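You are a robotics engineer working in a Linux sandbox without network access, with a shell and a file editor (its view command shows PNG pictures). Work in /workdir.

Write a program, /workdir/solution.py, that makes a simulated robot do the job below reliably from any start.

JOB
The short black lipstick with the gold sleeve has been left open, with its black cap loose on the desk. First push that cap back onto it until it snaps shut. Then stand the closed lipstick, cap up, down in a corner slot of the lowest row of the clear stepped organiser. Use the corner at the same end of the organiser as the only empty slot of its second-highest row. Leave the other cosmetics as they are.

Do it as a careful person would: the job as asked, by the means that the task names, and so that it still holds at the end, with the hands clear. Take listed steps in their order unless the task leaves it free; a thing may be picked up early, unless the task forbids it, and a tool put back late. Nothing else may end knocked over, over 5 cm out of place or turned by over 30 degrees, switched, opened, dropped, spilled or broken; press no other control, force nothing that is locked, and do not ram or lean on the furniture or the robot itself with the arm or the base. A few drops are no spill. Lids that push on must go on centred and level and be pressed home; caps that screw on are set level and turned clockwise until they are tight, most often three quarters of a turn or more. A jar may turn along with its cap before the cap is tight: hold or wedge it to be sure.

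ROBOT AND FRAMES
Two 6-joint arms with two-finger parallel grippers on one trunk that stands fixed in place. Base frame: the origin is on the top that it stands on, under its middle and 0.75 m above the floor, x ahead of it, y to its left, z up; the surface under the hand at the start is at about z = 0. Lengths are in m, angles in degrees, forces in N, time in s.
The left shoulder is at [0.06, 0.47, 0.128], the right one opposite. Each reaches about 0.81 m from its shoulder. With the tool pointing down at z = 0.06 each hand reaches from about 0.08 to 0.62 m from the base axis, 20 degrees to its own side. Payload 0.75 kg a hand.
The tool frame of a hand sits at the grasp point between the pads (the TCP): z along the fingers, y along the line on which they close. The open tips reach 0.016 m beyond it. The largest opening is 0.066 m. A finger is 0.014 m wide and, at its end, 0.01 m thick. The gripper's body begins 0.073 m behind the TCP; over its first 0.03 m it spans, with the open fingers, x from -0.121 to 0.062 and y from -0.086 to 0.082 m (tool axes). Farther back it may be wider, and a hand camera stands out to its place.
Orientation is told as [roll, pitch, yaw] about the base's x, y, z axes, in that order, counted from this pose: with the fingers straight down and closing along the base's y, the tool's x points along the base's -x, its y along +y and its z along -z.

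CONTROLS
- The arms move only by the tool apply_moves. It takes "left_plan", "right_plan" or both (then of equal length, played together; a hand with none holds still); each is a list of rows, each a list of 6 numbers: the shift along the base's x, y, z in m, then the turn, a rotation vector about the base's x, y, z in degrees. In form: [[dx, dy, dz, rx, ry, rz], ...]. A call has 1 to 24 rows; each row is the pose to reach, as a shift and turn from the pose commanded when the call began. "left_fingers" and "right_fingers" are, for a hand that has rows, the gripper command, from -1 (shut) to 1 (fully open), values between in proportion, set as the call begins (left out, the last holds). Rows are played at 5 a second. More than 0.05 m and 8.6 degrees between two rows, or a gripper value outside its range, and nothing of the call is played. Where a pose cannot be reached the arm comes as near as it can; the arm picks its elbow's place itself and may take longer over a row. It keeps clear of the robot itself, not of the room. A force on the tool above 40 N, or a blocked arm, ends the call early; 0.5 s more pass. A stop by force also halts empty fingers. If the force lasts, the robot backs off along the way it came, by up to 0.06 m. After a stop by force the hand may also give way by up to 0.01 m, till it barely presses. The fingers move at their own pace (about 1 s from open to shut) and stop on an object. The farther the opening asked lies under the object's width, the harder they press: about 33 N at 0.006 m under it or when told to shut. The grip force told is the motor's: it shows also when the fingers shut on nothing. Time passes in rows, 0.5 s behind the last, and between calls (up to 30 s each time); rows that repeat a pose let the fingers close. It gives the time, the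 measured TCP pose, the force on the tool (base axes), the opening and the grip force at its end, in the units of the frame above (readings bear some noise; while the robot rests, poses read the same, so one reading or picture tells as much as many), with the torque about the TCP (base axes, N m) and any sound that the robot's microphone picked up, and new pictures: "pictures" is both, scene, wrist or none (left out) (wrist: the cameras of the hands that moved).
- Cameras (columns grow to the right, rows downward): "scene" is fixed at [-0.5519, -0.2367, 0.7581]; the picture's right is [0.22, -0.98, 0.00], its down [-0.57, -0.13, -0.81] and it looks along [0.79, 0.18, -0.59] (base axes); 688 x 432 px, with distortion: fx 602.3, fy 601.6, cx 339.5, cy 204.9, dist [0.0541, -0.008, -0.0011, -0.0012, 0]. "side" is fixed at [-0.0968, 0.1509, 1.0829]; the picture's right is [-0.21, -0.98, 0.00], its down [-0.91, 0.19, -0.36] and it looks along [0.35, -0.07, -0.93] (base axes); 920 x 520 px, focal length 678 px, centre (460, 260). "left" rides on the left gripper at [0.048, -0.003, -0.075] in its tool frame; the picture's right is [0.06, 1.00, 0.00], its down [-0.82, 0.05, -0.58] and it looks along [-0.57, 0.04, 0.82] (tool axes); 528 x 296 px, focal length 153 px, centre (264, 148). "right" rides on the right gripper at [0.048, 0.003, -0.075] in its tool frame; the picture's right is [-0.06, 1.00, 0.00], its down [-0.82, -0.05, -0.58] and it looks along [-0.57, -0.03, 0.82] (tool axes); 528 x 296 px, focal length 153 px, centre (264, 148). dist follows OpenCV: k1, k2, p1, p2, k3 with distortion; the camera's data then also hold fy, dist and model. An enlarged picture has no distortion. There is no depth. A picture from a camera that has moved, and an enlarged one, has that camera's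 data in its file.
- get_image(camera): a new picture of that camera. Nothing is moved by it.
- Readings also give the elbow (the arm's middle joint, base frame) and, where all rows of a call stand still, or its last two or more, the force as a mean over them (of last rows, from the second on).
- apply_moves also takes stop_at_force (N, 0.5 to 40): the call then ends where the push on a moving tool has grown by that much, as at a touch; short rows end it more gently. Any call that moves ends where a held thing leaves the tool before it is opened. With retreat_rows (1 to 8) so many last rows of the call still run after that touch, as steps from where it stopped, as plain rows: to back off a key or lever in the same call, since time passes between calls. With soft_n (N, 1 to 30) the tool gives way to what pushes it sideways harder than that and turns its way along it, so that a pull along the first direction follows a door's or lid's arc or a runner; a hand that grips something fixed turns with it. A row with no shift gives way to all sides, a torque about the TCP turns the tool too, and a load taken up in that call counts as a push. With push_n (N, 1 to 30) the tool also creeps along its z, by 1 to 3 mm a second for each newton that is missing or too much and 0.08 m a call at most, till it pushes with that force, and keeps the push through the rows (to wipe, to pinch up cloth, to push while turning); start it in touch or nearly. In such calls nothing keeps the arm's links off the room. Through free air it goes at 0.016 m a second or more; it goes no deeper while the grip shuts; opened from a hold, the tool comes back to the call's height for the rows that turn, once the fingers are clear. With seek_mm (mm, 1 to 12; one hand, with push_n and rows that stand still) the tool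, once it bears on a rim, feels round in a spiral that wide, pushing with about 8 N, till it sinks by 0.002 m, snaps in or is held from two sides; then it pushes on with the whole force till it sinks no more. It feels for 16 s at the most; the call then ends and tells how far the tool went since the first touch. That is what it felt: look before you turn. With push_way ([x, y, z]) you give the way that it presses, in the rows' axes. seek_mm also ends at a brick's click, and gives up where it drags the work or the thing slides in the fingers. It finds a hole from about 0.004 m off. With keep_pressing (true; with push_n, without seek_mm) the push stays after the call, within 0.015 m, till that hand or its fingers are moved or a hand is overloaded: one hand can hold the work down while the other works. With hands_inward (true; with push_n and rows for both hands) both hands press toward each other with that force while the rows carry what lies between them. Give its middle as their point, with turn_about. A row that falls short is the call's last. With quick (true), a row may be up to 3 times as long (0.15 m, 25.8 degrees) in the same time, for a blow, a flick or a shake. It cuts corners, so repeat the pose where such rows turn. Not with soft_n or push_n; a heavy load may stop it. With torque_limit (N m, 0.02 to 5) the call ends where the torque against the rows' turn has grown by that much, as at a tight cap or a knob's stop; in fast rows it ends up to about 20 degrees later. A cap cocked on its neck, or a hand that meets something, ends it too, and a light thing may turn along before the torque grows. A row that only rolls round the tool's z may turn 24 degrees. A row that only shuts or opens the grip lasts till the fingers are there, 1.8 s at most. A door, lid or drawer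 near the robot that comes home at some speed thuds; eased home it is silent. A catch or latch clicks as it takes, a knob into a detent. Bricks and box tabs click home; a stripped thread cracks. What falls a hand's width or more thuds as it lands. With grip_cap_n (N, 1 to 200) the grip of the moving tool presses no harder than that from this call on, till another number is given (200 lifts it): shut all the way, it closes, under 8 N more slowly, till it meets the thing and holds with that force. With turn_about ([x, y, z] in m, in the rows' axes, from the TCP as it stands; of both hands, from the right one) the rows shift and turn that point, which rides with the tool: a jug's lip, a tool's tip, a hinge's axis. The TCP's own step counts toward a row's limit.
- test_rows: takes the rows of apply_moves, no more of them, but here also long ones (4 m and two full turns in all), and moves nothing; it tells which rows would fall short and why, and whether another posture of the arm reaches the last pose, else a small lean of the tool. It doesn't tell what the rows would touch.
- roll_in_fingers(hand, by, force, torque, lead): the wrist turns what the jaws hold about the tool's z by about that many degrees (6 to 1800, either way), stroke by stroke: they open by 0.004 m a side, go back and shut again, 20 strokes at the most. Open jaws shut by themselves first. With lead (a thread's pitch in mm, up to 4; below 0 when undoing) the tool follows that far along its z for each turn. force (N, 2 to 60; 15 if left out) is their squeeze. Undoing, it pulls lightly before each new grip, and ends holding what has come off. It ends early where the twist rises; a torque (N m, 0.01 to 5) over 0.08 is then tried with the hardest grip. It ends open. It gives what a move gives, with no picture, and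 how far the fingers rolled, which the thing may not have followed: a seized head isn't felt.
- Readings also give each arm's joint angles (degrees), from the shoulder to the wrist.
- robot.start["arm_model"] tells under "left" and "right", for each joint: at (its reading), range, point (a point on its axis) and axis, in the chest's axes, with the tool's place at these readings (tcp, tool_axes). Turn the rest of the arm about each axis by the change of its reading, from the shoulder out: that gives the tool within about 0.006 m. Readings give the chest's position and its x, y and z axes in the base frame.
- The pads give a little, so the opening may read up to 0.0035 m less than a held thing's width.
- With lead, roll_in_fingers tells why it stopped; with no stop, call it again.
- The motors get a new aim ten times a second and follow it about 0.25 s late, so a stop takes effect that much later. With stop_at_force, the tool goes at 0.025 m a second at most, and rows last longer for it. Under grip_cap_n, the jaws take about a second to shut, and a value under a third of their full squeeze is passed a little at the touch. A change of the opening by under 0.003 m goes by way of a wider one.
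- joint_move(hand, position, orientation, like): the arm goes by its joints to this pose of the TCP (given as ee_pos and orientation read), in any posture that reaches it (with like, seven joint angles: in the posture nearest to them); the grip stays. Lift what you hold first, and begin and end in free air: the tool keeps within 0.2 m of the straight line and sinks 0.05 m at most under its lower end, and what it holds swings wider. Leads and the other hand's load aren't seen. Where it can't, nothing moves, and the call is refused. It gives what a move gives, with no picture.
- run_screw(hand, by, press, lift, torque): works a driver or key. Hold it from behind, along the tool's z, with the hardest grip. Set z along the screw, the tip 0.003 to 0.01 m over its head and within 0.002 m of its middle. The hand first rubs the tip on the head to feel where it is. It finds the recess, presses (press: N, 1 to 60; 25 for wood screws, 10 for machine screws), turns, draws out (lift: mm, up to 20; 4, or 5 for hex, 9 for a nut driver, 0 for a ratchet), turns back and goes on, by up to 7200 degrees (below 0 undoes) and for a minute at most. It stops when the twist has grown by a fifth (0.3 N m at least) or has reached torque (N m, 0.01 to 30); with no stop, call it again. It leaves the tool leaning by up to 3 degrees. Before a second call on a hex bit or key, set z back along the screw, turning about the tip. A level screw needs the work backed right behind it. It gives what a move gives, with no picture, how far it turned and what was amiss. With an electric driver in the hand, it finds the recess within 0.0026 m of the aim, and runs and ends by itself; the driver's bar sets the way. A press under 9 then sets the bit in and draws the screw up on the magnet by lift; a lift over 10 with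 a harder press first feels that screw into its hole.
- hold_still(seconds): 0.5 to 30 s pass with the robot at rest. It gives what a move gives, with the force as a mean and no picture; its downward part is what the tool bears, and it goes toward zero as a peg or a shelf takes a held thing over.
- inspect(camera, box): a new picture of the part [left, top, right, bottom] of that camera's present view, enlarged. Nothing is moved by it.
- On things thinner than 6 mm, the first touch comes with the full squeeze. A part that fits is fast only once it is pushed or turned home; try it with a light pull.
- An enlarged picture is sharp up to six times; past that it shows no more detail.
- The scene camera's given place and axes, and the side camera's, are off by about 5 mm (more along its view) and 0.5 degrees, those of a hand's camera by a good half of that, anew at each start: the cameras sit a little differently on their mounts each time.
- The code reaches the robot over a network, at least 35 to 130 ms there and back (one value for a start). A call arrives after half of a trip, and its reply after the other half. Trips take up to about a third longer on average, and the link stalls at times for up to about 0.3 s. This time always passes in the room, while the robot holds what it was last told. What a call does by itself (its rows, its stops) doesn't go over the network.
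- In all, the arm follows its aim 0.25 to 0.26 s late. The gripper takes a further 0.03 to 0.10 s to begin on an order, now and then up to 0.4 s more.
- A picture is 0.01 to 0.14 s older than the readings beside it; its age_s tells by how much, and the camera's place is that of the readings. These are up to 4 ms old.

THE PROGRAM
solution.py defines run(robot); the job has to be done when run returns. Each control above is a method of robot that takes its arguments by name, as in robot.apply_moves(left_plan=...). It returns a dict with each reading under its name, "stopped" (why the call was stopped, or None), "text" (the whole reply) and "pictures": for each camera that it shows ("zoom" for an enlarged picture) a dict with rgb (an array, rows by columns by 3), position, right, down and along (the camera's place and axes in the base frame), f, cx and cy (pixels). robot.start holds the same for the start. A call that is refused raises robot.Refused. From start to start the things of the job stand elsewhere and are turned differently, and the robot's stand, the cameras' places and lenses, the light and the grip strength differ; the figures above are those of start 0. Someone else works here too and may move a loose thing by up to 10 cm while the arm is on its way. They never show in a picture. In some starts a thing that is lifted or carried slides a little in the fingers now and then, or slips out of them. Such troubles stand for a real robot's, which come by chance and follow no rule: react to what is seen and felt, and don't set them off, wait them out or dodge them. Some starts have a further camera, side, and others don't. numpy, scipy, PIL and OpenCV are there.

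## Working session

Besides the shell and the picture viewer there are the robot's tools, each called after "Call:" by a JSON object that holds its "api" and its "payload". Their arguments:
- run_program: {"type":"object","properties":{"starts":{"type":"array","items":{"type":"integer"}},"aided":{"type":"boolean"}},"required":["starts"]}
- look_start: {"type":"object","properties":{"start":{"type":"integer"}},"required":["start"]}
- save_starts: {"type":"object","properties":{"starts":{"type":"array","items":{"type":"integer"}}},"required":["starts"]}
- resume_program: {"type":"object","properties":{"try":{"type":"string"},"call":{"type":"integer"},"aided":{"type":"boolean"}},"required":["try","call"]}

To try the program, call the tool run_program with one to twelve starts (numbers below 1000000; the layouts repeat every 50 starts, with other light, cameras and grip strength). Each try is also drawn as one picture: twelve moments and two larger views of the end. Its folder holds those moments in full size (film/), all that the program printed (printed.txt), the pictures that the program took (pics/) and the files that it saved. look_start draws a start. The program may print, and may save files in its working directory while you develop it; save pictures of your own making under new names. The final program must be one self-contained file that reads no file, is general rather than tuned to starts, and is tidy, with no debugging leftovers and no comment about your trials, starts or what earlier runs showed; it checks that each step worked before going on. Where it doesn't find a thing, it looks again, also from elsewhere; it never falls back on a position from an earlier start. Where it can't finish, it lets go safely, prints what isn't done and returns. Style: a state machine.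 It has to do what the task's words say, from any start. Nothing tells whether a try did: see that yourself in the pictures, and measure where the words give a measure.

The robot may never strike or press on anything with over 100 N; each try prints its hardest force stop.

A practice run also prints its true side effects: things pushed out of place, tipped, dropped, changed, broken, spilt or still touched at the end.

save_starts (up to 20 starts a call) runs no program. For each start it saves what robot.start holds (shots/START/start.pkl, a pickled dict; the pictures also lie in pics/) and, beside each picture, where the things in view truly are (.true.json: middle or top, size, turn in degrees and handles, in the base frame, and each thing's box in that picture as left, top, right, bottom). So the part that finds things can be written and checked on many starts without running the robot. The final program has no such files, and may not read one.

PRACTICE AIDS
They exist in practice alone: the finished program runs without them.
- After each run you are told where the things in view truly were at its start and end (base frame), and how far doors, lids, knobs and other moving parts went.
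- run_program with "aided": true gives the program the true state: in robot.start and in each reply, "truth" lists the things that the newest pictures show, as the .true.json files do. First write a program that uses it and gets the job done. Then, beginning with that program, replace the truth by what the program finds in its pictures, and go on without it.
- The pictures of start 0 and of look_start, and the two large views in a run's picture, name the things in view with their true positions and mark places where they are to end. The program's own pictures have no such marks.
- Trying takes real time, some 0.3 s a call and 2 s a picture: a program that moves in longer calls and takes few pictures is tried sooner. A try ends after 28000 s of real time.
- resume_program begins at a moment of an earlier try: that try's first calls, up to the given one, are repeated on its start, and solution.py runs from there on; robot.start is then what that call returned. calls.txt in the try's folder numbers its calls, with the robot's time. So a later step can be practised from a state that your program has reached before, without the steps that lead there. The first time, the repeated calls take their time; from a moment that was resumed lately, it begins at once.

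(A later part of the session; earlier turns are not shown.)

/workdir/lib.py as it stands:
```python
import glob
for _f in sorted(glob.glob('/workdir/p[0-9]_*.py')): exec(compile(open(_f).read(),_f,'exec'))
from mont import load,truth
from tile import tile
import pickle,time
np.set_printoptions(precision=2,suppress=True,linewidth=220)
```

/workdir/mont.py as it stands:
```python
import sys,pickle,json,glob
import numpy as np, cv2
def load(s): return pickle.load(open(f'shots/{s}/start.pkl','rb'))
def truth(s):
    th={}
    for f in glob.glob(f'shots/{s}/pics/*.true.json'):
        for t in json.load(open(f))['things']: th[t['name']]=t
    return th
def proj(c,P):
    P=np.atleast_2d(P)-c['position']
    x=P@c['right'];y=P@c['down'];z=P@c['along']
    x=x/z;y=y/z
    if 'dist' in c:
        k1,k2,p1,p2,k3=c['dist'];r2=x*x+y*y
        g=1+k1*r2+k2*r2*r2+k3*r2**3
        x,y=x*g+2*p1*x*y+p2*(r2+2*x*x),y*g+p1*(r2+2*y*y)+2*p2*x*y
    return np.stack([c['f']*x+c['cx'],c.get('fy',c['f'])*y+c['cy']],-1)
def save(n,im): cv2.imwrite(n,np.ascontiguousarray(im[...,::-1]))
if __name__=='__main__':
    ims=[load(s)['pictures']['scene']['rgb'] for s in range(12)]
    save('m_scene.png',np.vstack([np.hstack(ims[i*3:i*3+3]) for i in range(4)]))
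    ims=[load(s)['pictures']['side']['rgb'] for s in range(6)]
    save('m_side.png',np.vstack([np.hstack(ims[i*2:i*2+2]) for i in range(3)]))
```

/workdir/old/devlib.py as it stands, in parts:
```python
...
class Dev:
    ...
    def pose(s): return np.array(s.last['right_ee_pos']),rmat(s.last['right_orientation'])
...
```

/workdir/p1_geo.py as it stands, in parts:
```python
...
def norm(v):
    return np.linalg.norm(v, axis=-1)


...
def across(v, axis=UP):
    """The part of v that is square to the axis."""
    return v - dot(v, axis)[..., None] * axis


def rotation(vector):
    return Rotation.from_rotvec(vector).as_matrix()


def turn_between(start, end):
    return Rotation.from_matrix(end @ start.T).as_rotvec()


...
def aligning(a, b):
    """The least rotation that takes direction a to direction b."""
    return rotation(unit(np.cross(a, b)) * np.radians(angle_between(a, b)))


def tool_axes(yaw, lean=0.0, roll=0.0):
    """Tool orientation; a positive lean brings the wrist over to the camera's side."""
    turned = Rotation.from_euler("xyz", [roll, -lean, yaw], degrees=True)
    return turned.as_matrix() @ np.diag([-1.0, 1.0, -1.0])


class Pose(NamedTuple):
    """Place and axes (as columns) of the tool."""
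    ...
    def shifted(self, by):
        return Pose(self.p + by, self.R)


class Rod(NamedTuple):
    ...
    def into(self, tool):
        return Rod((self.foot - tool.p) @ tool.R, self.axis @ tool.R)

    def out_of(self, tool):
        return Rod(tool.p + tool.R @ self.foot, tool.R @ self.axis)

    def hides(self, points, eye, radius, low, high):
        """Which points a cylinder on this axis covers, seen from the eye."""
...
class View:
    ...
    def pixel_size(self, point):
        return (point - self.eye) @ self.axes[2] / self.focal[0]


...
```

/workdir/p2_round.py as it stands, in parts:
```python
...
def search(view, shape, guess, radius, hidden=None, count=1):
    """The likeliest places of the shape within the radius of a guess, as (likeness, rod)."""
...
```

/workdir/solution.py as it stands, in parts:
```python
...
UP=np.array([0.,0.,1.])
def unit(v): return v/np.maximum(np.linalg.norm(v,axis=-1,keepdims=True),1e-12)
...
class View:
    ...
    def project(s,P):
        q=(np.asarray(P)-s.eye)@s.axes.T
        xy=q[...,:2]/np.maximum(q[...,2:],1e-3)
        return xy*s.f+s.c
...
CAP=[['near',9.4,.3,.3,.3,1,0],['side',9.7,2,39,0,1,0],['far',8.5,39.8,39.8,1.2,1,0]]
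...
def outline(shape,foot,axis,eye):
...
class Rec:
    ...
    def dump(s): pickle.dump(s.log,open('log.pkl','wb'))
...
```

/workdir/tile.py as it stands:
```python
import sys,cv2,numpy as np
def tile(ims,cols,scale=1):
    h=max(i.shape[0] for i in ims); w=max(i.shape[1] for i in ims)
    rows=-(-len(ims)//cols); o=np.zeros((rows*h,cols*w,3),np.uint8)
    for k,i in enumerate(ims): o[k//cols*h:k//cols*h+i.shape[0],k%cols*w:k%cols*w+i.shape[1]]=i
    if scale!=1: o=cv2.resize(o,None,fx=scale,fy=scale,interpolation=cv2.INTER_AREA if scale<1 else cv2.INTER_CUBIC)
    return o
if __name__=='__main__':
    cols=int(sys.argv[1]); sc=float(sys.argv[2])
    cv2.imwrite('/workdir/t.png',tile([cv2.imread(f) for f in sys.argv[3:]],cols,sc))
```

```bash
cd /workdir; cat > p4_arm.py <<'E'

# ---------------------------------------------------------------- the arms

class Arm:
    """One arm. Its commands lead each joint by the sag and the friction that it has shown."""

    FRICTION = np.radians([0.12, 0.9, 0.33, 0.08, 0.17, 0.1])
    SAG = np.radians([0.0, -0.85, -0.25, 0.0, 0.0, 0.0])
    WIDEST = 66 * MM

    def __init__(self, robot, side):
        self.robot, self.side = robot, side
        model, chest = robot.start["arm_model"][side], np.array(robot.start["chest position"])
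        self.real = [i for i, axis in enumerate(model["axis"]) if any(axis)]
        self.joint_axes = unit(np.array(model["axis"])[self.real])
        self.joint_points = np.array(model["point"])[self.real] + chest
        self.model_joints = np.radians(model["at"])[self.real]
        self.model_tool = Pose(np.array(model["tcp"]) + chest,
                               Rotation.from_matrix(np.transpose(model["tool_axes"])).as_matrix())
        self.friction, self.sag = self.FRICTION.copy(), self.SAG.copy()
        self.read(robot.start)
        self.commanded = self.pose
        self.camera = View(robot.start["pictures"][side])
        self.mount = Pose((self.camera.eye - self.pose.p) @ self.pose.R,
                          self.camera.axes @ self.pose.R)

    def read(self, reply):
        roll, pitch, yaw = reply[self.side + "_orientation"]
        self.pose = Pose(np.array(reply[self.side + "_ee_pos"]), tool_axes(yaw, -pitch, roll))
        self.joints = self.refine(self.pose, np.radians(reply[self.side + "_joint angles"])[self.real])
        self.width = reply[self.side + "_gripper_width"]
        self.heard = reply.get("heard") or ""

    # Kinematics.

    def chain(self, joints):
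        """The tool's pose and its Jacobian."""
        turned, moved, lines = np.eye(3), np.zeros(3), []
        for axis, point, angle in zip(self.joint_axes, self.joint_points, joints - self.model_joints):
            lines.append((turned @ axis, turned @ point + moved))
            turn = rotation(axis * angle)
            moved, turned = moved + turned @ (point - turn @ point), turned @ turn
        tool = Pose(turned @ self.model_tool.p + moved, turned @ self.model_tool.R)
        return tool, np.array([np.r_[np.cross(a, tool.p - p), a] for a, p in lines]).T

    def refine(self, pose, joints):
        for _ in range(40):
            tool, jacobian = self.chain(joints)
            error = np.r_[pose.p - tool.p, turn_between(tool.R, pose.R)]
            step = np.linalg.solve(jacobian.T @ jacobian + 1e-8 * np.eye(6), jacobian.T @ error)
            joints = joints + step * min(1.0, 0.3 / max(np.abs(step).max(), 1e-9))
            if np.abs(step).max() < 1e-6:
                break
        return joints

    def bearing(self, point):
        """Degrees from straight ahead to the point, about this arm's waist."""
        x, y, _ = point - self.joint_points[0]
        return np.degrees(np.arctan2(y, x))

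    def solve(self, pose):
        """Joint angles for the pose, with the elbow up and the wrist not flipped."""
        waist, yaw = self.bearing(pose.p), np.degrees(np.arctan2(-pose.R[0, 1], pose.R[1, 1]))
        joints = self.refine(pose, np.radians([waist, 0, 90, 0, 90, waist - yaw]))
        return (joints + np.pi) % (2 * np.pi) - np.pi

    def route(self, start, goal, step):
        """Joint angles that take the tool along a straight line, easing in and out."""
        first, last = self.chain(start)[0], self.solve(goal)
        count = max(norm(goal.p - first.p) / step, np.degrees(np.abs(last - start).sum()) / 7.5)
        path = []
        for t in np.linspace(0, 1, int(1.5 * count) + 2)[1:]:
            t = t * t * (3 - 2 * t)
            joints = start + t * (last - start)
            path.append(self.refine(Pose(first.p + t * (goal.p - first.p), self.chain(joints)[0].R), joints))
        return np.array(path)

    def rows(self, poses):
        return [np.r_[p - self.commanded.p, np.degrees(turn_between(self.commanded.R, R))].tolist()
                for p, R in poses]

    def can_reach(self, poses):
        """Whether the arm can go to the first pose and on through the others."""
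        way = self.route(self.joints, poses[0], 0.05)
        way = [self.chain(joints)[0] for joints in way[len(way) // 6::len(way) // 6 + 1]]
        try:
            reply = self.robot.test_rows(**{self.side + "_plan": self.rows(way + list(poses))})
        except self.robot.Refused:
            return False
        return "every row is in reach" in reply["text"]

    # Motion.

    def play(self, poses, **options):
        """Plays the poses; False if the robot stopped short of the last one."""
        for first in range(0, len(poses), 24):
            batch = poses[first:first + 24]
            reply = self.robot.apply_moves(**{self.side + "_plan": self.rows(batch)}, **options)
            self.read(reply)
            self.commanded = self.pose if reply["stopped"] else batch[-1]
            if reply["stopped"]:
                return False
        return True

    def move(self, goal, step=0.025, free=True, **options):
        """Moves straight to the pose. Only a move through free air teaches sag and friction."""
        start = self.joints
        path = self.route(start, goal, step)
        change = np.diff(np.vstack([start, path]), axis=0)
        way = np.sign(change) * (np.abs(change).sum(0) > np.radians(0.08))
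        aims = list(path + self.sag + self.friction * way)
        aims += [aims[-1]] * 2 + [path[-1] + self.sag]
        done = self.play([self.chain(joints)[0] for joints in aims], **options)
        if done and free:
            short = np.clip(path[-1] - self.joints, -0.02, 0.02)
            if np.abs(path[-1] - start).max() > np.radians(5):
                self.sag += 0.6 * short
            else:
                self.sag += 0.35 * short
                self.friction = np.clip(self.friction + 0.2 * short * way[-1],
                                        0.6 * self.FRICTION, 1.5 * self.FRICTION)
        return done

    def nudge(self, point, by, **options):
        """Shifts a point that rides with the tool, leaving the wrist joints as they are."""
        jacobian = self.chain(self.joints)[1]
        motion = jacobian[:3] + np.cross(jacobian[3:].T, point - self.pose.p).T
        joints = self.joints + np.r_[np.linalg.solve(motion[:, :3], by), 0, 0, 0]
        return self.move(self.chain(joints)[0], step=4 * MM, **options)

    def settle(self, goal, within=1 * MM):
        for _ in range(4):
            if norm(goal.p - self.pose.p) < within:
                break
            self.nudge(self.pose.p, goal.p - self.pose.p)

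    def reset_command(self):
        """In free air, after a push or a stop: gives the robot a known pose to count rows from."""
        aim = self.chain(self.joints + self.sag)[0]
        angles = Rotation.from_matrix(aim.R @ tool_axes(0)).as_euler("xyz", degrees=True)
        self.read(self.robot.joint_move(hand=self.side, position=aim.p.tolist(),
                                        orientation=angles.tolist()))
        self.commanded = aim

    def fingers(self, width):
        opening = float(np.clip(2 * width / self.WIDEST - 1, -1, 1))
        self.play([self.commanded] * 6, **{self.side + "_fingers": opening})

    # The hand's camera.

    def look(self):
        return View(self.robot.get_image(camera=self.side)["pictures"][self.side])

    def zoom(self, points, margin):
        self.camera.eye = self.pose.p + self.pose.R @ self.mount.p
        self.camera.axes = self.mount.R @ self.pose.R.T
        return enlarge(self.robot, self.side, self.camera, points, margin)

    def pose_in(self, view):
        """The tool's pose when the hand's camera took the picture."""
        axes = view.axes.T @ self.mount.R
        return Pose(view.eye - axes @ self.mount.p, axes)


def enlarge(robot, name, camera, points, margin):
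    """An enlarged picture of the points, with so many metres to spare around them."""
    pixels = camera.project(np.array(points))
    spare = margin / max(camera.pixel_size(np.mean(points, 0)), 1e-5)
    share = np.clip(((np.ptp(pixels, axis=0) + 2 * spare) / camera.size).max(), 1 / 6, 1)
    size = np.floor(share * camera.size)
    corner = np.clip(np.round((pixels.min(0) + pixels.max(0) - size) / 2), 0, camera.size - size)
    box = [int(edge) for edge in (*corner, *(corner + size))]
    return View(robot.inspect(camera=name, box=box)["pictures"]["zoom"])

E
cat > dev.py <<'E'

import pickle as _pk, traceback as _tb
np.set_printoptions(precision=1, suppress=True, linewidth=200)
_LOG = []; _FITS = []
class _Rec:
    def __init__(s, r): s._r = r; s.start = r.start; s.Refused = r.Refused; _LOG.append(('start', {}, r.start))
    def __getattr__(s, n):
        def f(**k):
            o = getattr(s._r, n)(**k); _LOG.append((n, k, o))
            if o.get('stopped'): print('   #%d STOPPED' % (len(_LOG) - 1), o['stopped'])
            if o.get('heard'): print('   #%d HEARD' % (len(_LOG) - 1), o['heard'])
            if n == 'test_rows' and 'every row is' not in o['text']: print('   test_rows:', o['text'][:160].replace('\n', ' '))
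            return o
        return f
_fit = fit
def fit(view, shape, guess, hidden=None, **k):
    rod, share = _fit(view, shape, guess, hidden, **k)
    pts, _, _, _, seen = shape.outline(rod.foot, rod.axis, view.eye)
    if hidden: seen = seen & ~hidden(pts, view.eye)
    if not _FITS or _FITS[-1][0] is not view: _FITS.append((view, len(_LOG) - 1, []))
    _FITS[-1][2].append((view.project(pts), seen, share))
    return rod, share
def _dump():
    _pk.dump(_LOG, open('log.pkl', 'wb'))
    ims = []
    for view, n, fits in _FITS:
        im = np.ascontiguousarray((255 * (view.rgb[..., ::-1] / 255) ** .75).astype(np.uint8))
        allp = np.vstack([p for p, _, _ in fits])
        for j, (p, seen, share) in enumerate(fits):
            for a in p[seen][::2]: cv2.circle(im, (int(round(a[0])), int(round(a[1]))), 0, [(0, 255, 0), (255, 255, 0), (0, 0, 255)][j % 3], -1)
        c = np.clip(np.median(allp, 0).astype(int), [120, 148], view.size - [120, 148]); im = im[c[1] - 148:c[1] + 148, c[0] - 120:c[0] + 120].copy()
        cv2.putText(im, '#%d ' % n + ' '.join('%.2f' % f[2] for f in fits), (3, 14), 0, .45, (0, 255, 255)); ims.append(im)
    for k in range(0, len(ims), 24):
        part = ims[k:k + 24]; part += [np.zeros_like(part[0])] * (-len(part) % 6)
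        cv2.imwrite('fits%d.png' % (k // 24), np.vstack([np.hstack(part[i:i + 6]) for i in range(0, len(part), 6)]))
def note(*a): print('   #%d t=%.0f' % (len(_LOG) - 1, next(o['time'] for n, k, o in _LOG[::-1] if 'time' in o)), *a)
_run = run
def run(robot):
    try: _run(_Rec(robot))
    except Exception: print(_tb.format_exc())
    finally: _dump()
E
cat > x_job.py <<'E'

LEAN = 15.0
HOOK_TILT = 20.0
GRIP_HEIGHT = 33 * MM

def behind_fingers(tool):
    def hidden(points, eye):
        local = (points - tool.p) @ tool.R
        return (local[..., 2] < 18.5 * MM) & (np.abs(local[..., 1]) > 6.5 * MM)
    return hidden

def run(robot):
    arm, left = Arm(robot, 'right'), Arm(robot, 'left')
    if left.pose.p[1] < .3:
        left.move(Pose(left.pose.p * [1, 1, 0] + .25 * UP, left.pose.R)); left.move(Pose(np.array([.35, .45, .25]), tool_axes(0)))
    arm.reset_command()
    scene = View(robot.get_image(camera='scene')['pictures']['scene'])
    mid = Rod(np.array([.12, -.15, 0]), UP)
    cap = search(scene, CAP, mid, .25)[0][1]; lip = search(scene, OPEN, mid, .25)[0][1]
    note('scene', cap.foot * 1000, lip.foot * 1000)
    def spot(shape, guess, radius, hidden=None, tag=''):
        v = arm.zoom([guess.foot, guess.at(shape.height)], 12 * MM + radius)
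        found = search(v, shape, guess, radius, hidden)
        if not found or found[0][0] < .7:
            note('not there', found); return None
        rod, share = fit(v, shape, found[0][1], hidden, slack=3 * MM)
        note(tag, 'like %.2f share %.2f' % (found[0][0], share), rod.foot * 1000, np.degrees(rod.axis[:2]))
        return rod
    def grip_pose(rod, yaw, height):
        return Pose(rod.at(height), aligning(UP, rod.axis) @ tool_axes(yaw, LEAN))
    for k in sorted(range(-6, 7), key=abs):
        yaw = arm.bearing(cap.foot) - 90 + 15 * k
        closing = tool_axes(yaw)[:, 1]; d = lip.foot - cap.foot
        if norm(d) < .06 and abs(unit(d) @ closing) > .6: continue
        if arm.can_reach([grip_pose(cap, yaw, .12), grip_pose(cap, yaw, .025)]): break
    note('cap yaw', yaw)
    arm.move(grip_pose(cap, yaw, .14)); arm.move(grip_pose(cap, yaw, .085), right_fingers=.2)
    cap = spot(CAP, cap, .02, tag='cap')
    arm.move(grip_pose(cap, yaw, .064)); arm.settle(grip_pose(cap, yaw, .064), 2 * MM)
    cap = spot(CAP, cap, .004, tag='cap')
    arm.move(grip_pose(cap, yaw, GRIP_HEIGHT), step=.008); arm.settle(grip_pose(cap, yaw, GRIP_HEIGHT))
    v = arm.zoom([cap.foot, cap.at(CAP_HEIGHT)], 13 * MM); cap, share = fit(v, CAP, cap); held = cap.into(arm.pose_in(v))
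    note('before grip', held.foot * 1000, np.degrees(held.axis[:2]), share)
    arm.fingers(0); note('width', arm.width)
    arm.move(arm.pose.shifted(.075 * UP), step=.015)
    guess = Rod(held.foot * [1, 0, 1], unit(held.axis * [1, 0, 1])).out_of(arm.pose)
    v = arm.zoom([guess.foot, guess.at(CAP_HEIGHT)], 13 * MM); tool = arm.pose_in(v)
    rod, share = fit(v, CAP, guess, behind_fingers(tool), tilt=5); held = rod.into(tool)
    note('held', held.foot * 1000, np.degrees(held.axis[:2]), share)
    def pose_for(rim, up, tilt):
        facing = unit(across(tool_axes(yaw)[:, 0], up))
        R = tool_axes(yaw, LEAN + tilt); t = np.radians(tilt)
        R = aligning(R @ held.axis, np.cos(t) * up + np.sin(t) * facing) @ R
        return Pose(rim - R @ held.foot, R)
    for attempt in range(2):
        for k in sorted(range(-6, 7), key=abs):
            yaw = arm.bearing(lip.foot) - 90 + 15 * k
            if arm.can_reach([pose_for(lip.at(.08), UP, HOOK_TILT), pose_for(lip.at(.045), UP, HOOK_TILT), pose_for(lip.at(.025), UP, 0)]): break
        else:
            note('no yaw'); return
        note('hook yaw', yaw, k)
        arm.move(pose_for(lip.at(.078), UP, HOOK_TILT))
        def cover(tool):
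            rod = held.out_of(tool); fingers = behind_fingers(tool)
            return lambda points, eye: rod.hides(points, eye, BODY_RADIUS + .5 * MM, -.5 * MM, CAP_HEIGHT)
        new = spot(OPEN, lip, .02, cover(arm.pose), 'lip')
        if new: break
        lip = search(View(robot.get_image(camera='scene')['pictures']['scene']), OPEN, mid, .25)[0][1]
    lip = new; up = lip.axis
    def frame():
        facing = unit(across(tool_axes(yaw)[:, 0], up)); return np.array([facing, np.cross(up, facing), up])
    def look(tag, tilt=10):
        nonlocal lip, held
        c = held.out_of(arm.pose)
        v = arm.zoom([lip.foot, c.at(10 * MM)], 12 * MM); tool = arm.pose_in(v)
        c2, s1 = fit(v, CAP, held.out_of(tool), behind_fingers(tool), slack=1 * MM, tilt=.3)
        slip = c2.into(tool).foot - held.foot
        lip, s2 = fit(v, OPEN, lip, cover(tool), slack=3 * MM, tilt=tilt); c = held.out_of(tool)
        B = frame(); e = B @ (c.foot - lip.at(OPEN_HEIGHT))
        note(tag.ljust(8), 'e', e * 1000, 'capTilt', np.degrees(B[:2] @ c.axis), 'lipTilt', np.degrees(B[:2] @ lip.axis), 'foot', B @ lip.foot * 1000, 'slip', slip * 1000, '%.2f %.2f' % (s1, s2), 'F', B @ _LOG[-2][2].get('right_wrist_force', np.zeros(3)), 'sag', np.degrees(arm.sag[1]).round(2), np.degrees(arm.friction[1]).round(2))
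        return e
    def rim(): return held.out_of(arm.pose).foot
    def target(u, z): return lip.foot + np.array([u, 0, OPEN_HEIGHT + z]) @ frame()
    for rep in range(3):
        arm.move(pose_for(target(5 * MM, 12 * MM), up, HOOK_TILT), step=.008); look('hover'); up = lip.axis
        arm.move(pose_for(target(4.5 * MM, 4.5 * MM), up, HOOK_TILT), step=.004)
        for i in range(8):
            e = look('align'); d = np.array([4, 0, .7]) * MM - e
            if (np.abs(d) < np.array([1.5, .6, .8]) * MM).all(): break
            if abs(d[1]) > 1.2 * MM: d[2] += 1.5 * MM
            arm.nudge(rim(), d @ frame())
        arm.nudge(rim(), -(e[0] + 2.5 * MM) * frame()[0], free=False); e = look('sweep')
        robot.inspect(camera='scene', box=[int(x) for x in np.r_[scene.project(lip.at(.05)) - [57, 36], scene.project(lip.at(.05)) + [57, 36]]])
        for tilt, u, z in ((20, -2.5, -1.3), (13, -2, -3.2), (6, -1, -6.2), (0, 0, -11), (0, 0, -20)):
            arm.move(pose_for(target(u * MM, z * MM), up, tilt), step=.002, free=False); e = look('tilt %d' % tilt)
        if rep == 2: break
        arm.move(pose_for(target(0, 12 * MM), up, 0), step=.003, free=False); look('out')
    arm.play([arm.commanded] * 12, push_n=18, push_way=(-up).tolist()); note('pressed', arm.heard); look('pressed')
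    arm.commanded = arm.pose
    arm.move(arm.pose.shifted(.04 * UP), step=.008, free=False)
    c = held.out_of(arm.pose); guess = Rod(c.at(-BASE_HEIGHT), c.axis)
    v = arm.zoom([guess.foot, guess.at(CLOSED_HEIGHT)], 12 * MM); tool = arm.pose_in(v)
    rod, share = fit(v, CLOSED, guess, behind_fingers(tool), tilt=3); note('closed', rod.into(tool).foot * 1000, guess.into(tool).foot * 1000, share)
E
cat > mk.sh <<'E'
#!/bin/bash
cd /workdir; cat p[0-9]_*.py "$@" > solution.py; python3 -c "import ast;ast.parse(open('solution.py').read())"
E
./mk.sh x_job.py dev.py; python3 - <<'E'
from lib import *
class R: pass
for s in (0,2,9):
    r=R(); r.start=load(s); a=Arm(r,'right'); l=Arm(r,'left'); print(np.degrees(a.joints),np.degrees(a.solve(a.pose)),np.degrees(l.joints),np.degrees(l.solve(l.pose)),a.mount.p)
t=time.time(); p=a.route(a.joints,Pose(np.array([.1,-.1,.14]),tool_axes(-20,15)),.025); print(len(p),time.time()-t); 
P=[a.chain(q)[0] for q in p]; print(max(norm(x.p-y.p) for x,y in zip(P,P[1:])),max(np.degrees(norm(turn_between(x.R,y.R))) for x,y in zip(P,P[1:])))
print(np.array([load(s)['right_ee_pos'] for s in range(40)]).T)
E
```

```text
[ 4.37 -6.12 98.18 -0.15 88.58  4.33] [ 4.37 -6.12 98.18 -0.15 88.58  4.33] [-0.01 -3.92 96.83 -0.01 87.84 -0.26] [-0.01 -3.92 96.83 -0.01 87.84 -0.26] [ 0.05  0.   -0.08]
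[ 1.31 -8.43 92.5  -0.09 96.48  1.25] [ 1.31 -8.43 92.5  -0.09 96.48  1.25] [ 64.88  48.32  20.91   0.07 111.67  64.76] [ 64.88  48.32  20.91   0.07 111.67  64.76] [ 0.05  0.   -0.07]
[  0.39 -13.81  92.1   -0.1  102.26   0.33] [  0.39 -13.81  92.1   -0.1  102.26   0.33] [-0.13 -3.94 99.13  0.1  85.36 -0.19] [-0.13 -3.94 99.13  0.1  85.36 -0.19] [ 0.05  0.   -0.08]
54 0.15464520454406738
0.012914687969386447 0.8077856008195488
[[ 0.38  0.33  0.37  0.31  0.29  0.35  0.25  0.33  0.33  0.34  0.35  0.29  0.26  0.25  0.32  0.39  0.32  0.32  0.37  0.28  0.26  0.36  0.36  0.32  0.32  0.33  0.33  0.28  0.31  0.32  0.33  0.35  0.35  0.31  0.33  0.38
   0.36  0.25  0.27  0.34]
 [-0.45 -0.38 -0.46 -0.46 -0.38 -0.45 -0.36 -0.37 -0.45 -0.47 -0.41 -0.42 -0.37 -0.38 -0.48 -0.42 -0.4  -0.44 -0.4  -0.31 -0.37 -0.37 -0.45 -0.48 -0.45 -0.45 -0.38 -0.38 -0.45 -0.5  -0.37 -0.4  -0.4  -0.32 -0.39 -0.41
  -0.43 -0.38 -0.4  -0.38]
 [ 0.22  0.3   0.26  0.28  0.24  0.25  0.31  0.3   0.26  0.29  0.32  0.23  0.22  0.31  0.24  0.23  0.23  0.29  0.23  0.3   0.23  0.25  0.31  0.24  0.23  0.22  0.27  0.27  0.31  0.27  0.3   0.22  0.25  0.3   0.25  0.28
   0.32  0.27  0.31  0.3 ]]
```

```bash
cd /workdir; python3 - <<'E'
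s=open('p4_arm.py').read()
s=s.replace("""        count = max(norm(goal.p - first.p) / step, np.degrees(np.abs(last - start).sum()) / 7.5)
""","""        stages = [self.chain(joints)[0].R for joints in np.linspace(start, last, 5)]
        turn = 4 * max(norm(turn_between(a, b)) for a, b in zip(stages, stages[1:]))
        count = max(norm(goal.p - first.p) / step, np.degrees(max(turn, np.abs(last - start).max())) / 6)
""")
open('p4_arm.py','w').write(s)
E
./mk.sh x_job.py dev.py; python3 - <<'E'
from lib import *
for s in range(40):
    p=np.array(truth(s)['black lipstick']['centre']); d=p[:2]-[.06,-.47]; print(s,p[:2]*1000,'r%.0f az%.0f'%(norm(d)*1000,np.degrees(np.arctan2(d[1],d[0]))),end=' | ')
E
```

```text
0 [154. -91.] r390 az76 | 1 [  27. -156.] r316 az96 | 2 [ 172. -183.] r308 az69 | 3 [  78. -111.] r359 az87 | 4 [ 132. -149.] r329 az77 | 5 [ 130. -205.] r274 az75 | 6 [  73. -143.] r327 az88 | 7 [  53. -278.] r192 az92 | 8 [  80. -149.] r322 az86 | 9 [ 141. -153.] r327 az76 | 10 [ 113. -231.] r245 az77 | 11 [  29. -165.] r307 az96 | 12 [ 161. -154.] r332 az72 | 13 [ 103. -161.] r312 az82 | 14 [  85. -145.] r326 az86 | 15 [ 128. -318.] r167 az66 | 16 [120. -88.] r387 az81 | 17 [  84. -104.] r367 az86 | 18 [ 167. -187.] r303 az69 | 19 [162. -93.] r391 az75 | 20 [ 179. -268.] r234 az59 | 21 [  76. -174.] r296 az87 | 22 [ 161. -330.] r173 az54 | 23 [  62. -328.] r142 az89 | 24 [  88. -313.] r159 az80 | 25 [  63. -170.] r300 az89 | 26 [ 147. -259.] r228 az68 | 27 [  96. -280.] r193 az79 | 28 [  41. -171.] r300 az94 | 29 [ 114. -130.] r344 az81 | 30 [   0. -210.] r267 az103 | 31 [   6. -217.] r259 az102 | 32 [  34. -180.] r291 az95 | 33 [  58. -227.] r243 az90 | 34 [ 133. -146.] r332 az77 | 35 [   4. -143.] r332 az100 | 36 [ 169. -177.] r313 az70 | 37 [  29. -251.] r221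 az98 | 38 [  16. -103.] r370 az97 | 39 [  88. -179.] r292 az85 | 
```

Call:
{"api": "run_program", "payload": {"starts": [9,36], "aided": true}}

```text
start 9: the program ran to its end; ended at 122 s after 98 calls; force stops 0; side effects: lipstick black/cap is still touched; picture: runs/017_start9/film.png
truly, at the start (base frame, m): black lipstick middle [0.141, -0.153, 0.014], turned 133.0 degrees; front row sixth slot top [0.35, -0.18, 0.003], turned -89.0 degrees; plastic sticker wallet middle [0.353, 0.474, 0.014], turned -72.0 degrees; canister lid middle [0.494, 0.618, 0.108], turned -30.0 degrees; purple exercise book middle [0.33, 0.442, 0.01], turned -85.0 degrees; colourful sticker magazine middle [0.351, 0.415, 0.006], turned -87.0 degrees; lower puzzle magazine middle [0.343, 0.419, 0.002], turned -87.0 degrees; white charger cord middle [0.498, 0.566, 0.039]; white charger plug middle [0.573, 0.494, 0.087], turned -131.0 degrees; lamp head middle [0.55, 0.62, 0.153], turned to -0.1 degrees (shut -15.0, open 50.0); yellow lamb figure middle [0.526, 0.424, 0.026], turned -55.0 degrees; mint pen cap middle [0.566, 0.321, 0.13], turned -59.0 degrees; red and white canister middle [0.494, 0.618, 0.056], turned -30.0 degrees; clear green box lid middle [0.592, 0.434, 0.073], turned to -0.0 degrees (shut 0.0, open 115.0); clear jar lid middle [0.584, 0.497, 0.055], turned -90.0 degrees; sweet tub lid middle [0.451, -0.58, 0.109], turned -128.0 degrees
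truly, at the end (base frame, m): black lipstick middle [0.136, -0.148, 0.043], turned 128.0 degrees; front row sixth slot top [0.35, -0.18, 0.003], turned -89.0 degrees; black lipstick cap middle [0.137, -0.148, 0.077], turned -101.0 degrees; black lipstick bullet middle [0.136, -0.148, 0.067], slid to 0.0006 (shut 0.0, open 0.014); red and white lipstick cap middle [0.233, -0.067, 0.01], turned 174.0 degrees; frosted pink lip gloss middle [0.279, -0.142, 0.009], turned -171.0 degrees; frosted pink lip gloss wand middle [0.282, -0.159, 0.009], turned -171.0 degrees; red and white lipstick middle [0.237, -0.031, 0.01], turned 174.0 degrees; lilac lip gloss middle [0.266, -0.055, 0.008], turned -6.0 degrees; rose lip gloss middle [0.293, -0.125, 0.007], turned -169.0 degrees; rose lip gloss wand middle [0.298, -0.148, 0.007], turned -169.0 degrees; plastic sticker wallet middle [0.353, 0.474, 0.014], turned -72.0 degrees; coral lip gloss middle [0.301, -0.068, 0.007], turned 4.0 degrees; grey lip gloss middle [0.32, -0.162, 0.008], turned 1.0 degrees; canister lid middle [0.494, 0.618, 0.108], turned -30.0 degrees; grey lip gloss wand middle [0.32, -0.128, 0.008], turned 1.0 degrees
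truly, parts that move: lamp head turns from -15 (shut) to 50 (open) degrees: -0.1 at the start, -0.1 to -0.1 on the way, -0.1 at the end; clear green box lid turns from 0 (shut) to 115 (open) degrees: -0 at the start, -0 to -0 on the way, -0 at the end; black lipstick sleeve turns from 0 (shut) to 300 (open) degrees: -0 at the start, -0 to 14.2 on the way, 13.5 at the end; black lipstick bullet slides from 0 (shut) to 14 (open) mm: -0 at the start, -0 to 0.6 on the way, 0.6 at the end
 -0.3  2.1] capTilt [19.8 -0.4] lipTilt [0.3 0.2] foot [-162.6  112.8    4.3] slip [ 1.2 -0.   2.7] 0.76 0.91 F [ 0.3 -2.2  1.4] sag -0.79 0.91
   #70 t=90 align    e [ 3.6 -0.3  2. ] capTilt [19.8 -0.4] lipTilt [0.3 0.3] foot [-162.7  112.8    4.1] slip [ 1.2 -0.   2.7] 0.76 0.91 F [-0.7  2.2  1.2] sag -0.72 0.95
   #72 t=92 align    e [ 3.5 -0.3  1.9] capTilt [19.9 -0.5] lipTilt [0.4 0.6] foot [-162.8  112.6    4.2] slip [ 1.2 -0.   2.6] 0.76 0.91 F [-3.   5.3  0. ] sag -0.65 0.99
   #74 t=94 align    e [ 3.5 -0.3  1.8] capTilt [20.1 -0.6] lipTilt [0.3 0.6] foot [-162.8  112.6    4.1] slip [ 1.2 -0.   2.6] 0.76 0.92 F [ 1.3 -0.2  3.2] sag -0.61 1.02
   #76 t=96 align    e [ 3.5 -0.3  1.8] capTilt [20.3 -0.6] lipTilt [0.3 0.5] foot [-162.8  112.5    4. ] slip [ 1.2 -0.   2.6] 0.76 0.92 F [ 1.  -1.7  3.6] sag -0.57 1.04
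   #78 t=97 align    e [ 3.6 -0.3  1.7] capTilt [20.7 -0.6] lipTilt [0.  0.6] foot [-162.7  112.2    3.9] slip [ 1.2 -0.   2.6] 0.76 0.93 F [ 0.6 -3.   3.2] sag -0.57 1.04
   #80 t=99 align    e [ 3.6 -0.2  1.7] capTilt [20.9 -0.6] lipTilt [0.6 0.5] foot [-162.8  112.3    4. ] slip [ 1.1 -0.   2.6] 0.76 0.93 F [-0.1  0.4  1.9] sag -0.53 1.06
   #83 t=102 sweep    e [ 3.4 -0.2  1.7] capTilt [21.1 -0.9] lipTilt [-5.1  0.6] foot [-163.   111.6    4.5] slip [ 1.1 -0.1  2.8] 0.76 0.97 F [1.6 1.9 3.7] sag -0.49 1.09
   #86 t=105 tilt 20  e [ 1.5 -0.   1.9] capTilt [19.4  0.5] lipTilt [-2.6 -0.8] foot [-163.5  110.9    4.3] slip [ 1.1 -0.1  2.7] 0.76 0.94 F [-0.4  3.1  7. ] sag -0.49 1.09
   #88 t=107 tilt 13  e [0.5 0.1 1.1] capTilt [13.   1.1] lipTilt [-1.7 -3.2] foot [-163.8  109.8    4.6] slip [ 1.1 -0.1  2.7] 0.76 0.93 F [ 4.2 -6.9 13.2] sag -0.49 1.09
   #90 t=110 tilt 6   e [-0.2  0.1 -2. ] capTilt [5.6 0.9] lipTilt [ 1.5 -1.5] foot [-164.6  108.7    5.2] slip [ 1.2 -0.1  2.5] 0.76 0.89 F [ 1.3 -0.4  7.8] sag -0.49 1.09
   #92 t=113 tilt 0   e [ -0.5   0.1 -15.5] capTilt [-0.1 -0.5] lipTilt [-0.5 -0.8] foot [-162.6  109.1    5.1] slip [ 1.1 -0.   2.2] 0.67 0.78 F [ 1.2 -9.8 -0.1] sag -0.49 1.09
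   #93 HEARD snap
   #94 t=115 tilt 0   e [  2.8  -0.6 -21.8] capTilt [ 0.1 -0. ] lipTilt [-6.6  0.9] foot [-160.   107.3    8.6] slip [ 1.1 -0.1  2.2] 0.59 0.81 F [ 1.3 -5.9  7.3] sag -0.49 1.09
   #95 t=118 pressed 
   #96 t=118 pressed  e [ -4.3   0.3 -20.8] capTilt [-0.1  1.5] lipTilt [ 3.3 -0.8] foot [-161.2  103.4    6.6] slip [ 1.  -0.4  2. ] 0.66 0.67 F [ 1.6 -1.3 24.2] sag -0.49 1.09
   #98 t=122 closed [16.2 -0.4 61.6] [14.4  0.4 58.7] 1.0

start 36: the program ran to its end; ended at 35 s after 25 calls; force stops 0; side effects: lipstick black/cap is still touched; picture: runs/017_start36/film.png
truly, at the start (base frame, m): black lipstick middle [0.169, -0.177, 0.014], turned -36.0 degrees; front row sixth slot top [0.35, -0.18, 0.003], turned -89.0 degrees; plastic sticker wallet middle [0.353, 0.474, 0.014], turned -72.0 degrees; canister lid middle [0.494, 0.618, 0.108], turned -30.0 degrees; purple exercise book middle [0.33, 0.442, 0.01], turned -85.0 degrees; colourful sticker magazine middle [0.351, 0.415, 0.006], turned -87.0 degrees; lower puzzle magazine middle [0.343, 0.419, 0.002], turned -87.0 degrees; white charger cord middle [0.498, 0.566, 0.039]; white charger plug middle [0.573, 0.494, 0.087], turned -131.0 degrees; lamp head middle [0.55, 0.62, 0.153], turned to -0.1 degrees (shut -15.0, open 50.0); yellow lamb figure middle [0.526, 0.424, 0.026], turned -55.0 degrees; red and white canister middle [0.494, 0.618, 0.056], turned -30.0 degrees; mint pen cap middle [0.566, 0.321, 0.13], turned -59.0 degrees; clear green box lid middle [0.592, 0.434, 0.073], turned to -0.0 degrees (shut 0.0, open 115.0); clear jar lid middle [0.584, 0.497, 0.055], turned -90.0 degrees; round hamster figure middle [0.546, 0.354, 0.048], turned -62.0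 degrees
truly, at the end (base frame, m): black lipstick middle [0.169, -0.177, 0.014], turned -36.0 degrees; front row sixth slot top [0.35, -0.18, 0.003], turned -89.0 degrees; black lipstick cap middle [0.137, -0.153, 0.099], turned -100.0 degrees; black lipstick sleeve middle [0.169, -0.177, 0.039], turned to -0.0 degrees (shut 0.0, open 300.0); black lipstick bullet middle [0.169, -0.177, 0.038], slid to -0.0 (shut 0.0, open 0.014); red and white lipstick cap middle [0.233, -0.067, 0.01], turned 174.0 degrees; frosted pink lip gloss middle [0.279, -0.142, 0.009], turned -171.0 degrees; frosted pink lip gloss wand middle [0.282, -0.159, 0.009], turned -171.0 degrees; red and white lipstick middle [0.237, -0.031, 0.01], turned 174.0 degrees; rose lip gloss middle [0.293, -0.125, 0.007], turned -169.0 degrees; lilac lip gloss middle [0.266, -0.055, 0.008], turned -6.0 degrees; rose lip gloss wand middle [0.298, -0.148, 0.007], turned -169.0 degrees; plastic sticker wallet middle [0.353, 0.474, 0.014], turned -72.0 degrees; canister lid middle [0.494, 0.618, 0.108], turned -30.0 degrees; purple exercise book middle [0.33, 0.442, 0.01], turned -85.0 degrees; grey lip gloss middle [0.32, -0.162, 0.008], turned 1.0 degrees
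truly, parts that move: lamp head turns from -15 (shut) to 50 (open) degrees: -0.1 at the start, -0.1 to -0.1 on the way, -0.1 at the end; clear green box lid turns from 0 (shut) to 115 (open) degrees: -0 at the start, -0 to -0 on the way, -0 at the end; black lipstick sleeve turns from 0 (shut) to 300 (open) degrees: -0 at the start, -0 to -0 on the way, -0 at the end; black lipstick bullet slides from 0 (shut) to 14 (open) mm: -0 at the start, -0 to -0 on the way, -0 at the end
   #2 t=1 scene [119.7 -42.2   0. ] [ 155.6 -168.2    0. ]
   #3 t=1 cap yaw -7.934085839429812
   #7 t=14 cap like 0.98 share 0.94 [139.1 -64.   -3.2] [1.  1.9]
   #11 t=18 cap like 0.97 share 0.90 [139.6 -63.1  -3. ] [1.  1.9]
   #14 t=22 before grip [ 7.7  1.1 32.2] [-14.4  -0.1] 0.9166666666666666
   #15 t=25 width 0.0184
   #17 t=28 held [ 7.7  1.1 31.8] [-13.6  -0. ] 1.0
   #18 t=28 hook yaw -17.578942439137464 0
   #20 t=30 not there [(np.float64(0.41187354549765587), Rod(foot=array([ 0.2, -0.2,  0. ]), axis=array([0., 0., 1.])))]
   #22 t=30 hook yaw -17.591364743594127 0
   #24 t=35 not there [(np.float64(0.44256779277010966), Rod(foot=array([ 0.2, -0.2,  0. ]), axis=array([0., 0., 1.])))]
Traceback (most recent call last):
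  File "solution.py", line 594, in run
    try: _run(_Rec(robot))
         ~~~~^^^^^^^^^^^^^
  File "solution.py", line 521, in run
    lip = new; up = lip.axis
                    ^^^^^^^^
AttributeError: 'NoneType' object has no attribute 'axis'
```

```bash
cd /workdir; for s in 9 36; do cat runs/017_start$s/printed.txt; done
```

```text
   #2 t=1 scene [123.7 -56.2   0. ] [ 131.7 -159.     0. ]
   #3 t=1 cap yaw -8.76372933726698
   #7 t=13 cap like 0.91 share 0.90 [124.9 -43.1   1.4] [ 0.1 -1.4]
   #9 t=15 cap like 0.94 share 0.90 [124.8 -43.4   1.4] [-0.1 -1.3]
   #12 t=19 before grip [ 8.1 -1.3 32.2] [-14.4   0.1] 0.90625
   #13 t=22 width 0.0187
   #15 t=25 held [ 8.1  0.4 31.7] [-13.3  -0.2] 1.0
   #16 t=25 hook yaw -13.001500242609993 0
   #18 t=28 lip like 0.97 share 0.95 [ 134.  -145.7    0.4] [ 0.5 -1.3]
   #20 t=30 hover    e [ 4.9 -1.  11.3] capTilt [19.7  0. ] lipTilt [ 0.2 -0.1] foot [-163.4  111.9    5. ] slip [ 0.2 -0.   0.1] 0.68 0.94 F [ 4.3 -9.9 -1.5] sag -1.09 0.9
   #22 t=32 align    e [ 5.4 -0.8  4.4] capTilt [19.6 -0. ] lipTilt [ 0. -0.] foot [-163.3  112.2    4. ] slip [ 0.2 -0.   0.1] 0.75 0.96 F [ 2.3 -5.4 -1.3] sag -1.12 0.89
   #24 t=34 align    e [ 3.7 -0.1  1.9] capTilt [19.7 -0.5] lipTilt [ 0.1 -0. ] foot [-163.5  112.3    3.8] slip [ 0.2 -0.   0.1] 0.75 0.94 F [ 0.  -1.8 -0.9] sag -1.03 0.94
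   #26 t=36 align    e [3.5 0.2 0.6] capTilt [19.8 -0.7] lipTilt [ 0.2 -0. ] foot [-163.5  112.4    4.2] slip [ 0.2 -0.   0.1] 0.75 0.94 F [ 0.2 -0.4 -2.1] sag -1.01 0.95
   #28 t=38 sweep    e [0.6 0.1 0.6] capTilt [19.8 -0.9] lipTilt [-2.2  0.2] foot [-163.7  112.4    4.3] slip [ 0.2 -0.   0.2] 0.75 0.94 F [ 2.1 -3.8 -0.2] sag -1.01 0.95
   #31 t=40 tilt 20  e [ 0.8  0.  -1. ] capTilt [19.6  0.3] lipTilt [-3.3 -0.1] foot [-163.9  112.1    4.7] slip [ 0.2 -0.   0.1] 0.75 0.95 F [-0.5  1.6 -1.8] sag -1.01 0.95
   #33 t=42 tilt 13  e [ 0.3  0.  -1.1] capTilt [13.1  0.6] lipTilt [-1.8 -1.2] foot [-164.1  111.7    4.7] slip [ 0.2 -0.   0.1] 0.75 0.93 F [ 3.9 -6.2  3.3] sag -1.01 0.95
   #35 t=45 tilt 6   e [-0.2 -0.  -4.7] capTilt [6.1 0.3] lipTilt [ 0.8 -0.3] foot [-165.   111.6    5.1] slip [ 0.2 -0.   0.1] 0.75 0.88 F [ 1.3 -1.2 -0.7] sag -1.01 0.95
   #37 t=47 tilt 0   e [ -0.   -0.1 -10.6] capTilt [0.1 0.1] lipTilt [ 0.4 -0.2] foot [-165.7  111.3    5.3] slip [ 0.2 -0.  -0. ] 0.66 0.85 F [ 0.1 -3.4  0.5] sag -1.01 0.95
   #39 t=50 tilt 0   e [  2.6  -0.8 -23. ] capTilt [-0. -0.] lipTilt [-5.1  1.3] foot [-163.4  110.8    8.1] slip [0.7 0.  1.5] 0.48 0.87 F [-1.3  0.5 -2.6] sag -1.01 0.95
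   #41 t=56 out      e [ 0.9 -0.4 14.3] capTilt [0.1 0.1] lipTilt [0.2 0.2] foot [-164.7  111.8    6.1] slip [ 0.2 -0.  -0.1] 0.71 0.87 F [-0.9 -0.8 -1.9] sag -1.01 0.95
   #43 t=58 hover    e [ 2.6 -0.1 14.7] capTilt [19.5 -0. ] lipTilt [0.  0.1] foot [-162.8  112.9    4. ] slip [ 0.1 -0.   0.2] 0.59 0.93 F [-3.7  5.7 -2. ] sag -0.77 0.95
   #45 t=61 align    e [ 5.1 -0.1  3.4] capTilt [19.6 -0.1] lipTilt [ 0.1 -0.1] foot [-162.8  113.3    4.1] slip [ 0.2 -0.   0.1] 0.75 0.93 F [-1.6  4.4 -3.4] sag -0.81 0.92
   #47 t=63 align    e [ 4.  -0.1  0.1] capTilt [19.9 -0.7] lipTilt [ 0.1 -0.1] foot [-162.9  113.3    4. ] slip [ 0.2 -0.   0.1] 0.75 0.93 F [-1.9  3.7 -2.4] sag -0.9 0.87
   #49 t=65 sweep    e [ 0.5 -0.   0.4] capTilt [20.  -1.1] lipTilt [-2.1 -0. ] foot [-163.   113.3    4.5] slip [ 0.1 -0.   0.2] 0.75 0.94 F [-1.6  3.1 -2.7] sag -0.9 0.87
   #52 t=67 tilt 20  e [ 0.6  0.1 -1. ] capTilt [19.8  0. ] lipTilt [-2.7 -1.4] foot [-163.3  113.     4.4] slip [ 0.2 -0.   0.1] 0.75 0.93 F [ 4.4 -6.6  1.4] sag -0.9 0.87
   #54 t=69 tilt 13  e [ 0. -0. -2.] capTilt [12.9  0.4] lipTilt [-0.8 -1. ] foot [-163.9  112.4    5. ] slip [ 0.2 -0.   0.1] 0.75 0.93 F [ 1.6 -6.   1.7] sag -0.9 0.87
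   #56 t=72 tilt 6   e [-0.2 -0.  -5.5] capTilt [6.1 0.1] lipTilt [ 0.6 -0.4] foot [-164.9  112.1    5.2] slip [ 0.2 -0.  -0. ] 0.75 0.88 F [ 1.2 -0.4 -1.1] sag -0.9 0.87
   #58 t=74 tilt 0   e [ -0.1  -0.1 -11.1] capTilt [0.1 0.2] lipTilt [ 0.9 -0.2] foot [-165.1  111.6    5.6] slip [ 0.2 -0.  -0. ] 0.66 0.84 F [-0.  -1.4 -3. ] sag -0.9 0.87
   #60 t=77 tilt 0   e [  2.9  -0.8 -22.8] capTilt [0. 0.] lipTilt [-5.2  1.4] foot [-163.5  111.     8.5] slip [ 0.1 -0.  -0.4] 0.66 0.82 F [ 0.6 -0.4 -2.6] sag -0.9 0.87
   #62 t=82 out      e [ 0.8  0.3 14.8] capTilt [ 0.2 -0. ] lipTilt [0.2 0.1] foot [-164.3  111.6    5.7] slip [ 1.2 -0.   2.5] 0.64 0.85 F [-0.3  5.  -3.4] sag -0.9 0.87
   #64 t=85 hover    e [ 3.1 -1.5 13.2] capTilt [19.7  0.2] lipTilt [-0. -0.] foot [-162.6  112.5    4.2] slip [ 1.2 -0.   2.8] 0.62 0.93 F [ 2.1 -4.5  1. ] sag -0.86 0.87
   #66 t=87 align    e [ 4.7 -0.7  4.1] capTilt [19.6  0. ] lipTilt [ 0.1 -0.1] foot [-162.7  112.6    4. ] slip [ 1.2 -0.   2.7] 0.76 0.93 F [-1.4 -1.8 -0.5] sag -0.86 0.87
   #68 t=89 align    e [ 3.5 -0.3  2.1] capTilt [19.8 -0.4] lipTilt [0.3 0.2] foot [-162.6  112.8    4.3] slip [ 1.2 -0.   2.7] 0.76 0.91 F [ 0.3 -2.2  1.4] sag -0.79 0.91
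   #70 t=90 align    e [ 3.6 -0.3  2. ] capTilt [19.8 -0.4] lipTilt [0.3 0.3] foot [-162.7  112.8    4.1] slip [ 1.2 -0.   2.7] 0.76 0.91 F [-0.7  2.2  1.2] sag -0.72 0.95
   #72 t=92 align    e [ 3.5 -0.3  1.9] capTilt [19.9 -0.5] lipTilt [0.4 0.6] foot [-162.8  112.6    4.2] slip [ 1.2 -0.   2.6] 0.76 0.91 F [-3.   5.3  0. ] sag -0.65 0.99
   #74 t=94 align    e [ 3.5 -0.3  1.8] capTilt [20.1 -0.6] lipTilt [0.3 0.6] foot [-162.8  112.6    4.1] slip [ 1.2 -0.   2.6] 0.76 0.92 F [ 1.3 -0.2  3.2] sag -0.61 1.02
   #76 t=96 align    e [ 3.5 -0.3  1.8] capTilt [20.3 -0.6] lipTilt [0.3 0.5] foot [-162.8  112.5    4. ] slip [ 1.2 -0.   2.6] 0.76 0.92 F [ 1.  -1.7  3.6] sag -0.57 1.04
   #78 t=97 align    e [ 3.6 -0.3  1.7] capTilt [20.7 -0.6] lipTilt [0.  0.6] foot [-162.7  112.2    3.9] slip [ 1.2 -0.   2.6] 0.76 0.93 F [ 0.6 -3.   3.2] sag -0.57 1.04
   #80 t=99 align    e [ 3.6 -0.2  1.7] capTilt [20.9 -0.6] lipTilt [0.6 0.5] foot [-162.8  112.3    4. ] slip [ 1.1 -0.   2.6] 0.76 0.93 F [-0.1  0.4  1.9] sag -0.53 1.06
   #83 t=102 sweep    e [ 3.4 -0.2  1.7] capTilt [21.1 -0.9] lipTilt [-5.1  0.6] foot [-163.   111.6    4.5] slip [ 1.1 -0.1  2.8] 0.76 0.97 F [1.6 1.9 3.7] sag -0.49 1.09
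   #86 t=105 tilt 20  e [ 1.5 -0.   1.9] capTilt [19.4  0.5] lipTilt [-2.6 -0.8] foot [-163.5  110.9    4.3] slip [ 1.1 -0.1  2.7] 0.76 0.94 F [-0.4  3.1  7. ] sag -0.49 1.09
   #88 t=107 tilt 13  e [0.5 0.1 1.1] capTilt [13.   1.1] lipTilt [-1.7 -3.2] foot [-163.8  109.8    4.6] slip [ 1.1 -0.1  2.7] 0.76 0.93 F [ 4.2 -6.9 13.2] sag -0.49 1.09
   #90 t=110 tilt 6   e [-0.2  0.1 -2. ] capTilt [5.6 0.9] lipTilt [ 1.5 -1.5] foot [-164.6  108.7    5.2] slip [ 1.2 -0.1  2.5] 0.76 0.89 F [ 1.3 -0.4  7.8] sag -0.49 1.09
   #92 t=113 tilt 0   e [ -0.5   0.1 -15.5] capTilt [-0.1 -0.5] lipTilt [-0.5 -0.8] foot [-162.6  109.1    5.1] slip [ 1.1 -0.   2.2] 0.67 0.78 F [ 1.2 -9.8 -0.1] sag -0.49 1.09
   #93 HEARD snap
   #94 t=115 tilt 0   e [  2.8  -0.6 -21.8] capTilt [ 0.1 -0. ] lipTilt [-6.6  0.9] foot [-160.   107.3    8.6] slip [ 1.1 -0.1  2.2] 0.59 0.81 F [ 1.3 -5.9  7.3] sag -0.49 1.09
   #95 t=118 pressed 
   #96 t=118 pressed  e [ -4.3   0.3 -20.8] capTilt [-0.1  1.5] lipTilt [ 3.3 -0.8] foot [-161.2  103.4    6.6] slip [ 1.  -0.4  2. ] 0.66 0.67 F [ 1.6 -1.3 24.2] sag -0.49 1.09
   #98 t=122 closed [16.2 -0.4 61.6] [14.4  0.4 58.7] 1.0
   #2 t=1 scene [119.7 -42.2   0. ] [ 155.6 -168.2    0. ]
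   #3 t=1 cap yaw -7.934085839429812
   #7 t=14 cap like 0.98 share 0.94 [139.1 -64.   -3.2] [1.  1.9]
   #11 t=18 cap like 0.97 share 0.90 [139.6 -63.1  -3. ] [1.  1.9]
   #14 t=22 before grip [ 7.7  1.1 32.2] [-14.4  -0.1] 0.9166666666666666
   #15 t=25 width 0.0184
   #17 t=28 held [ 7.7  1.1 31.8] [-13.6  -0. ] 1.0
   #18 t=28 hook yaw -17.578942439137464 0
   #20 t=30 not there [(np.float64(0.41187354549765587), Rod(foot=array([ 0.2, -0.2,  0. ]), axis=array([0., 0., 1.])))]
   #22 t=30 hook yaw -17.591364743594127 0
   #24 t=35 not there [(np.float64(0.44256779277010966), Rod(foot=array([ 0.2, -0.2,  0. ]), axis=array([0., 0., 1.])))]
Traceback (most recent call last):
  File "solution.py", line 594, in run
    try: _run(_Rec(robot))
         ~~~~^^^^^^^^^^^^^
  File "solution.py", line 521, in run
    lip = new; up = lip.axis
                    ^^^^^^^^
AttributeError: 'NoneType' object has no attribute 'axis'
```

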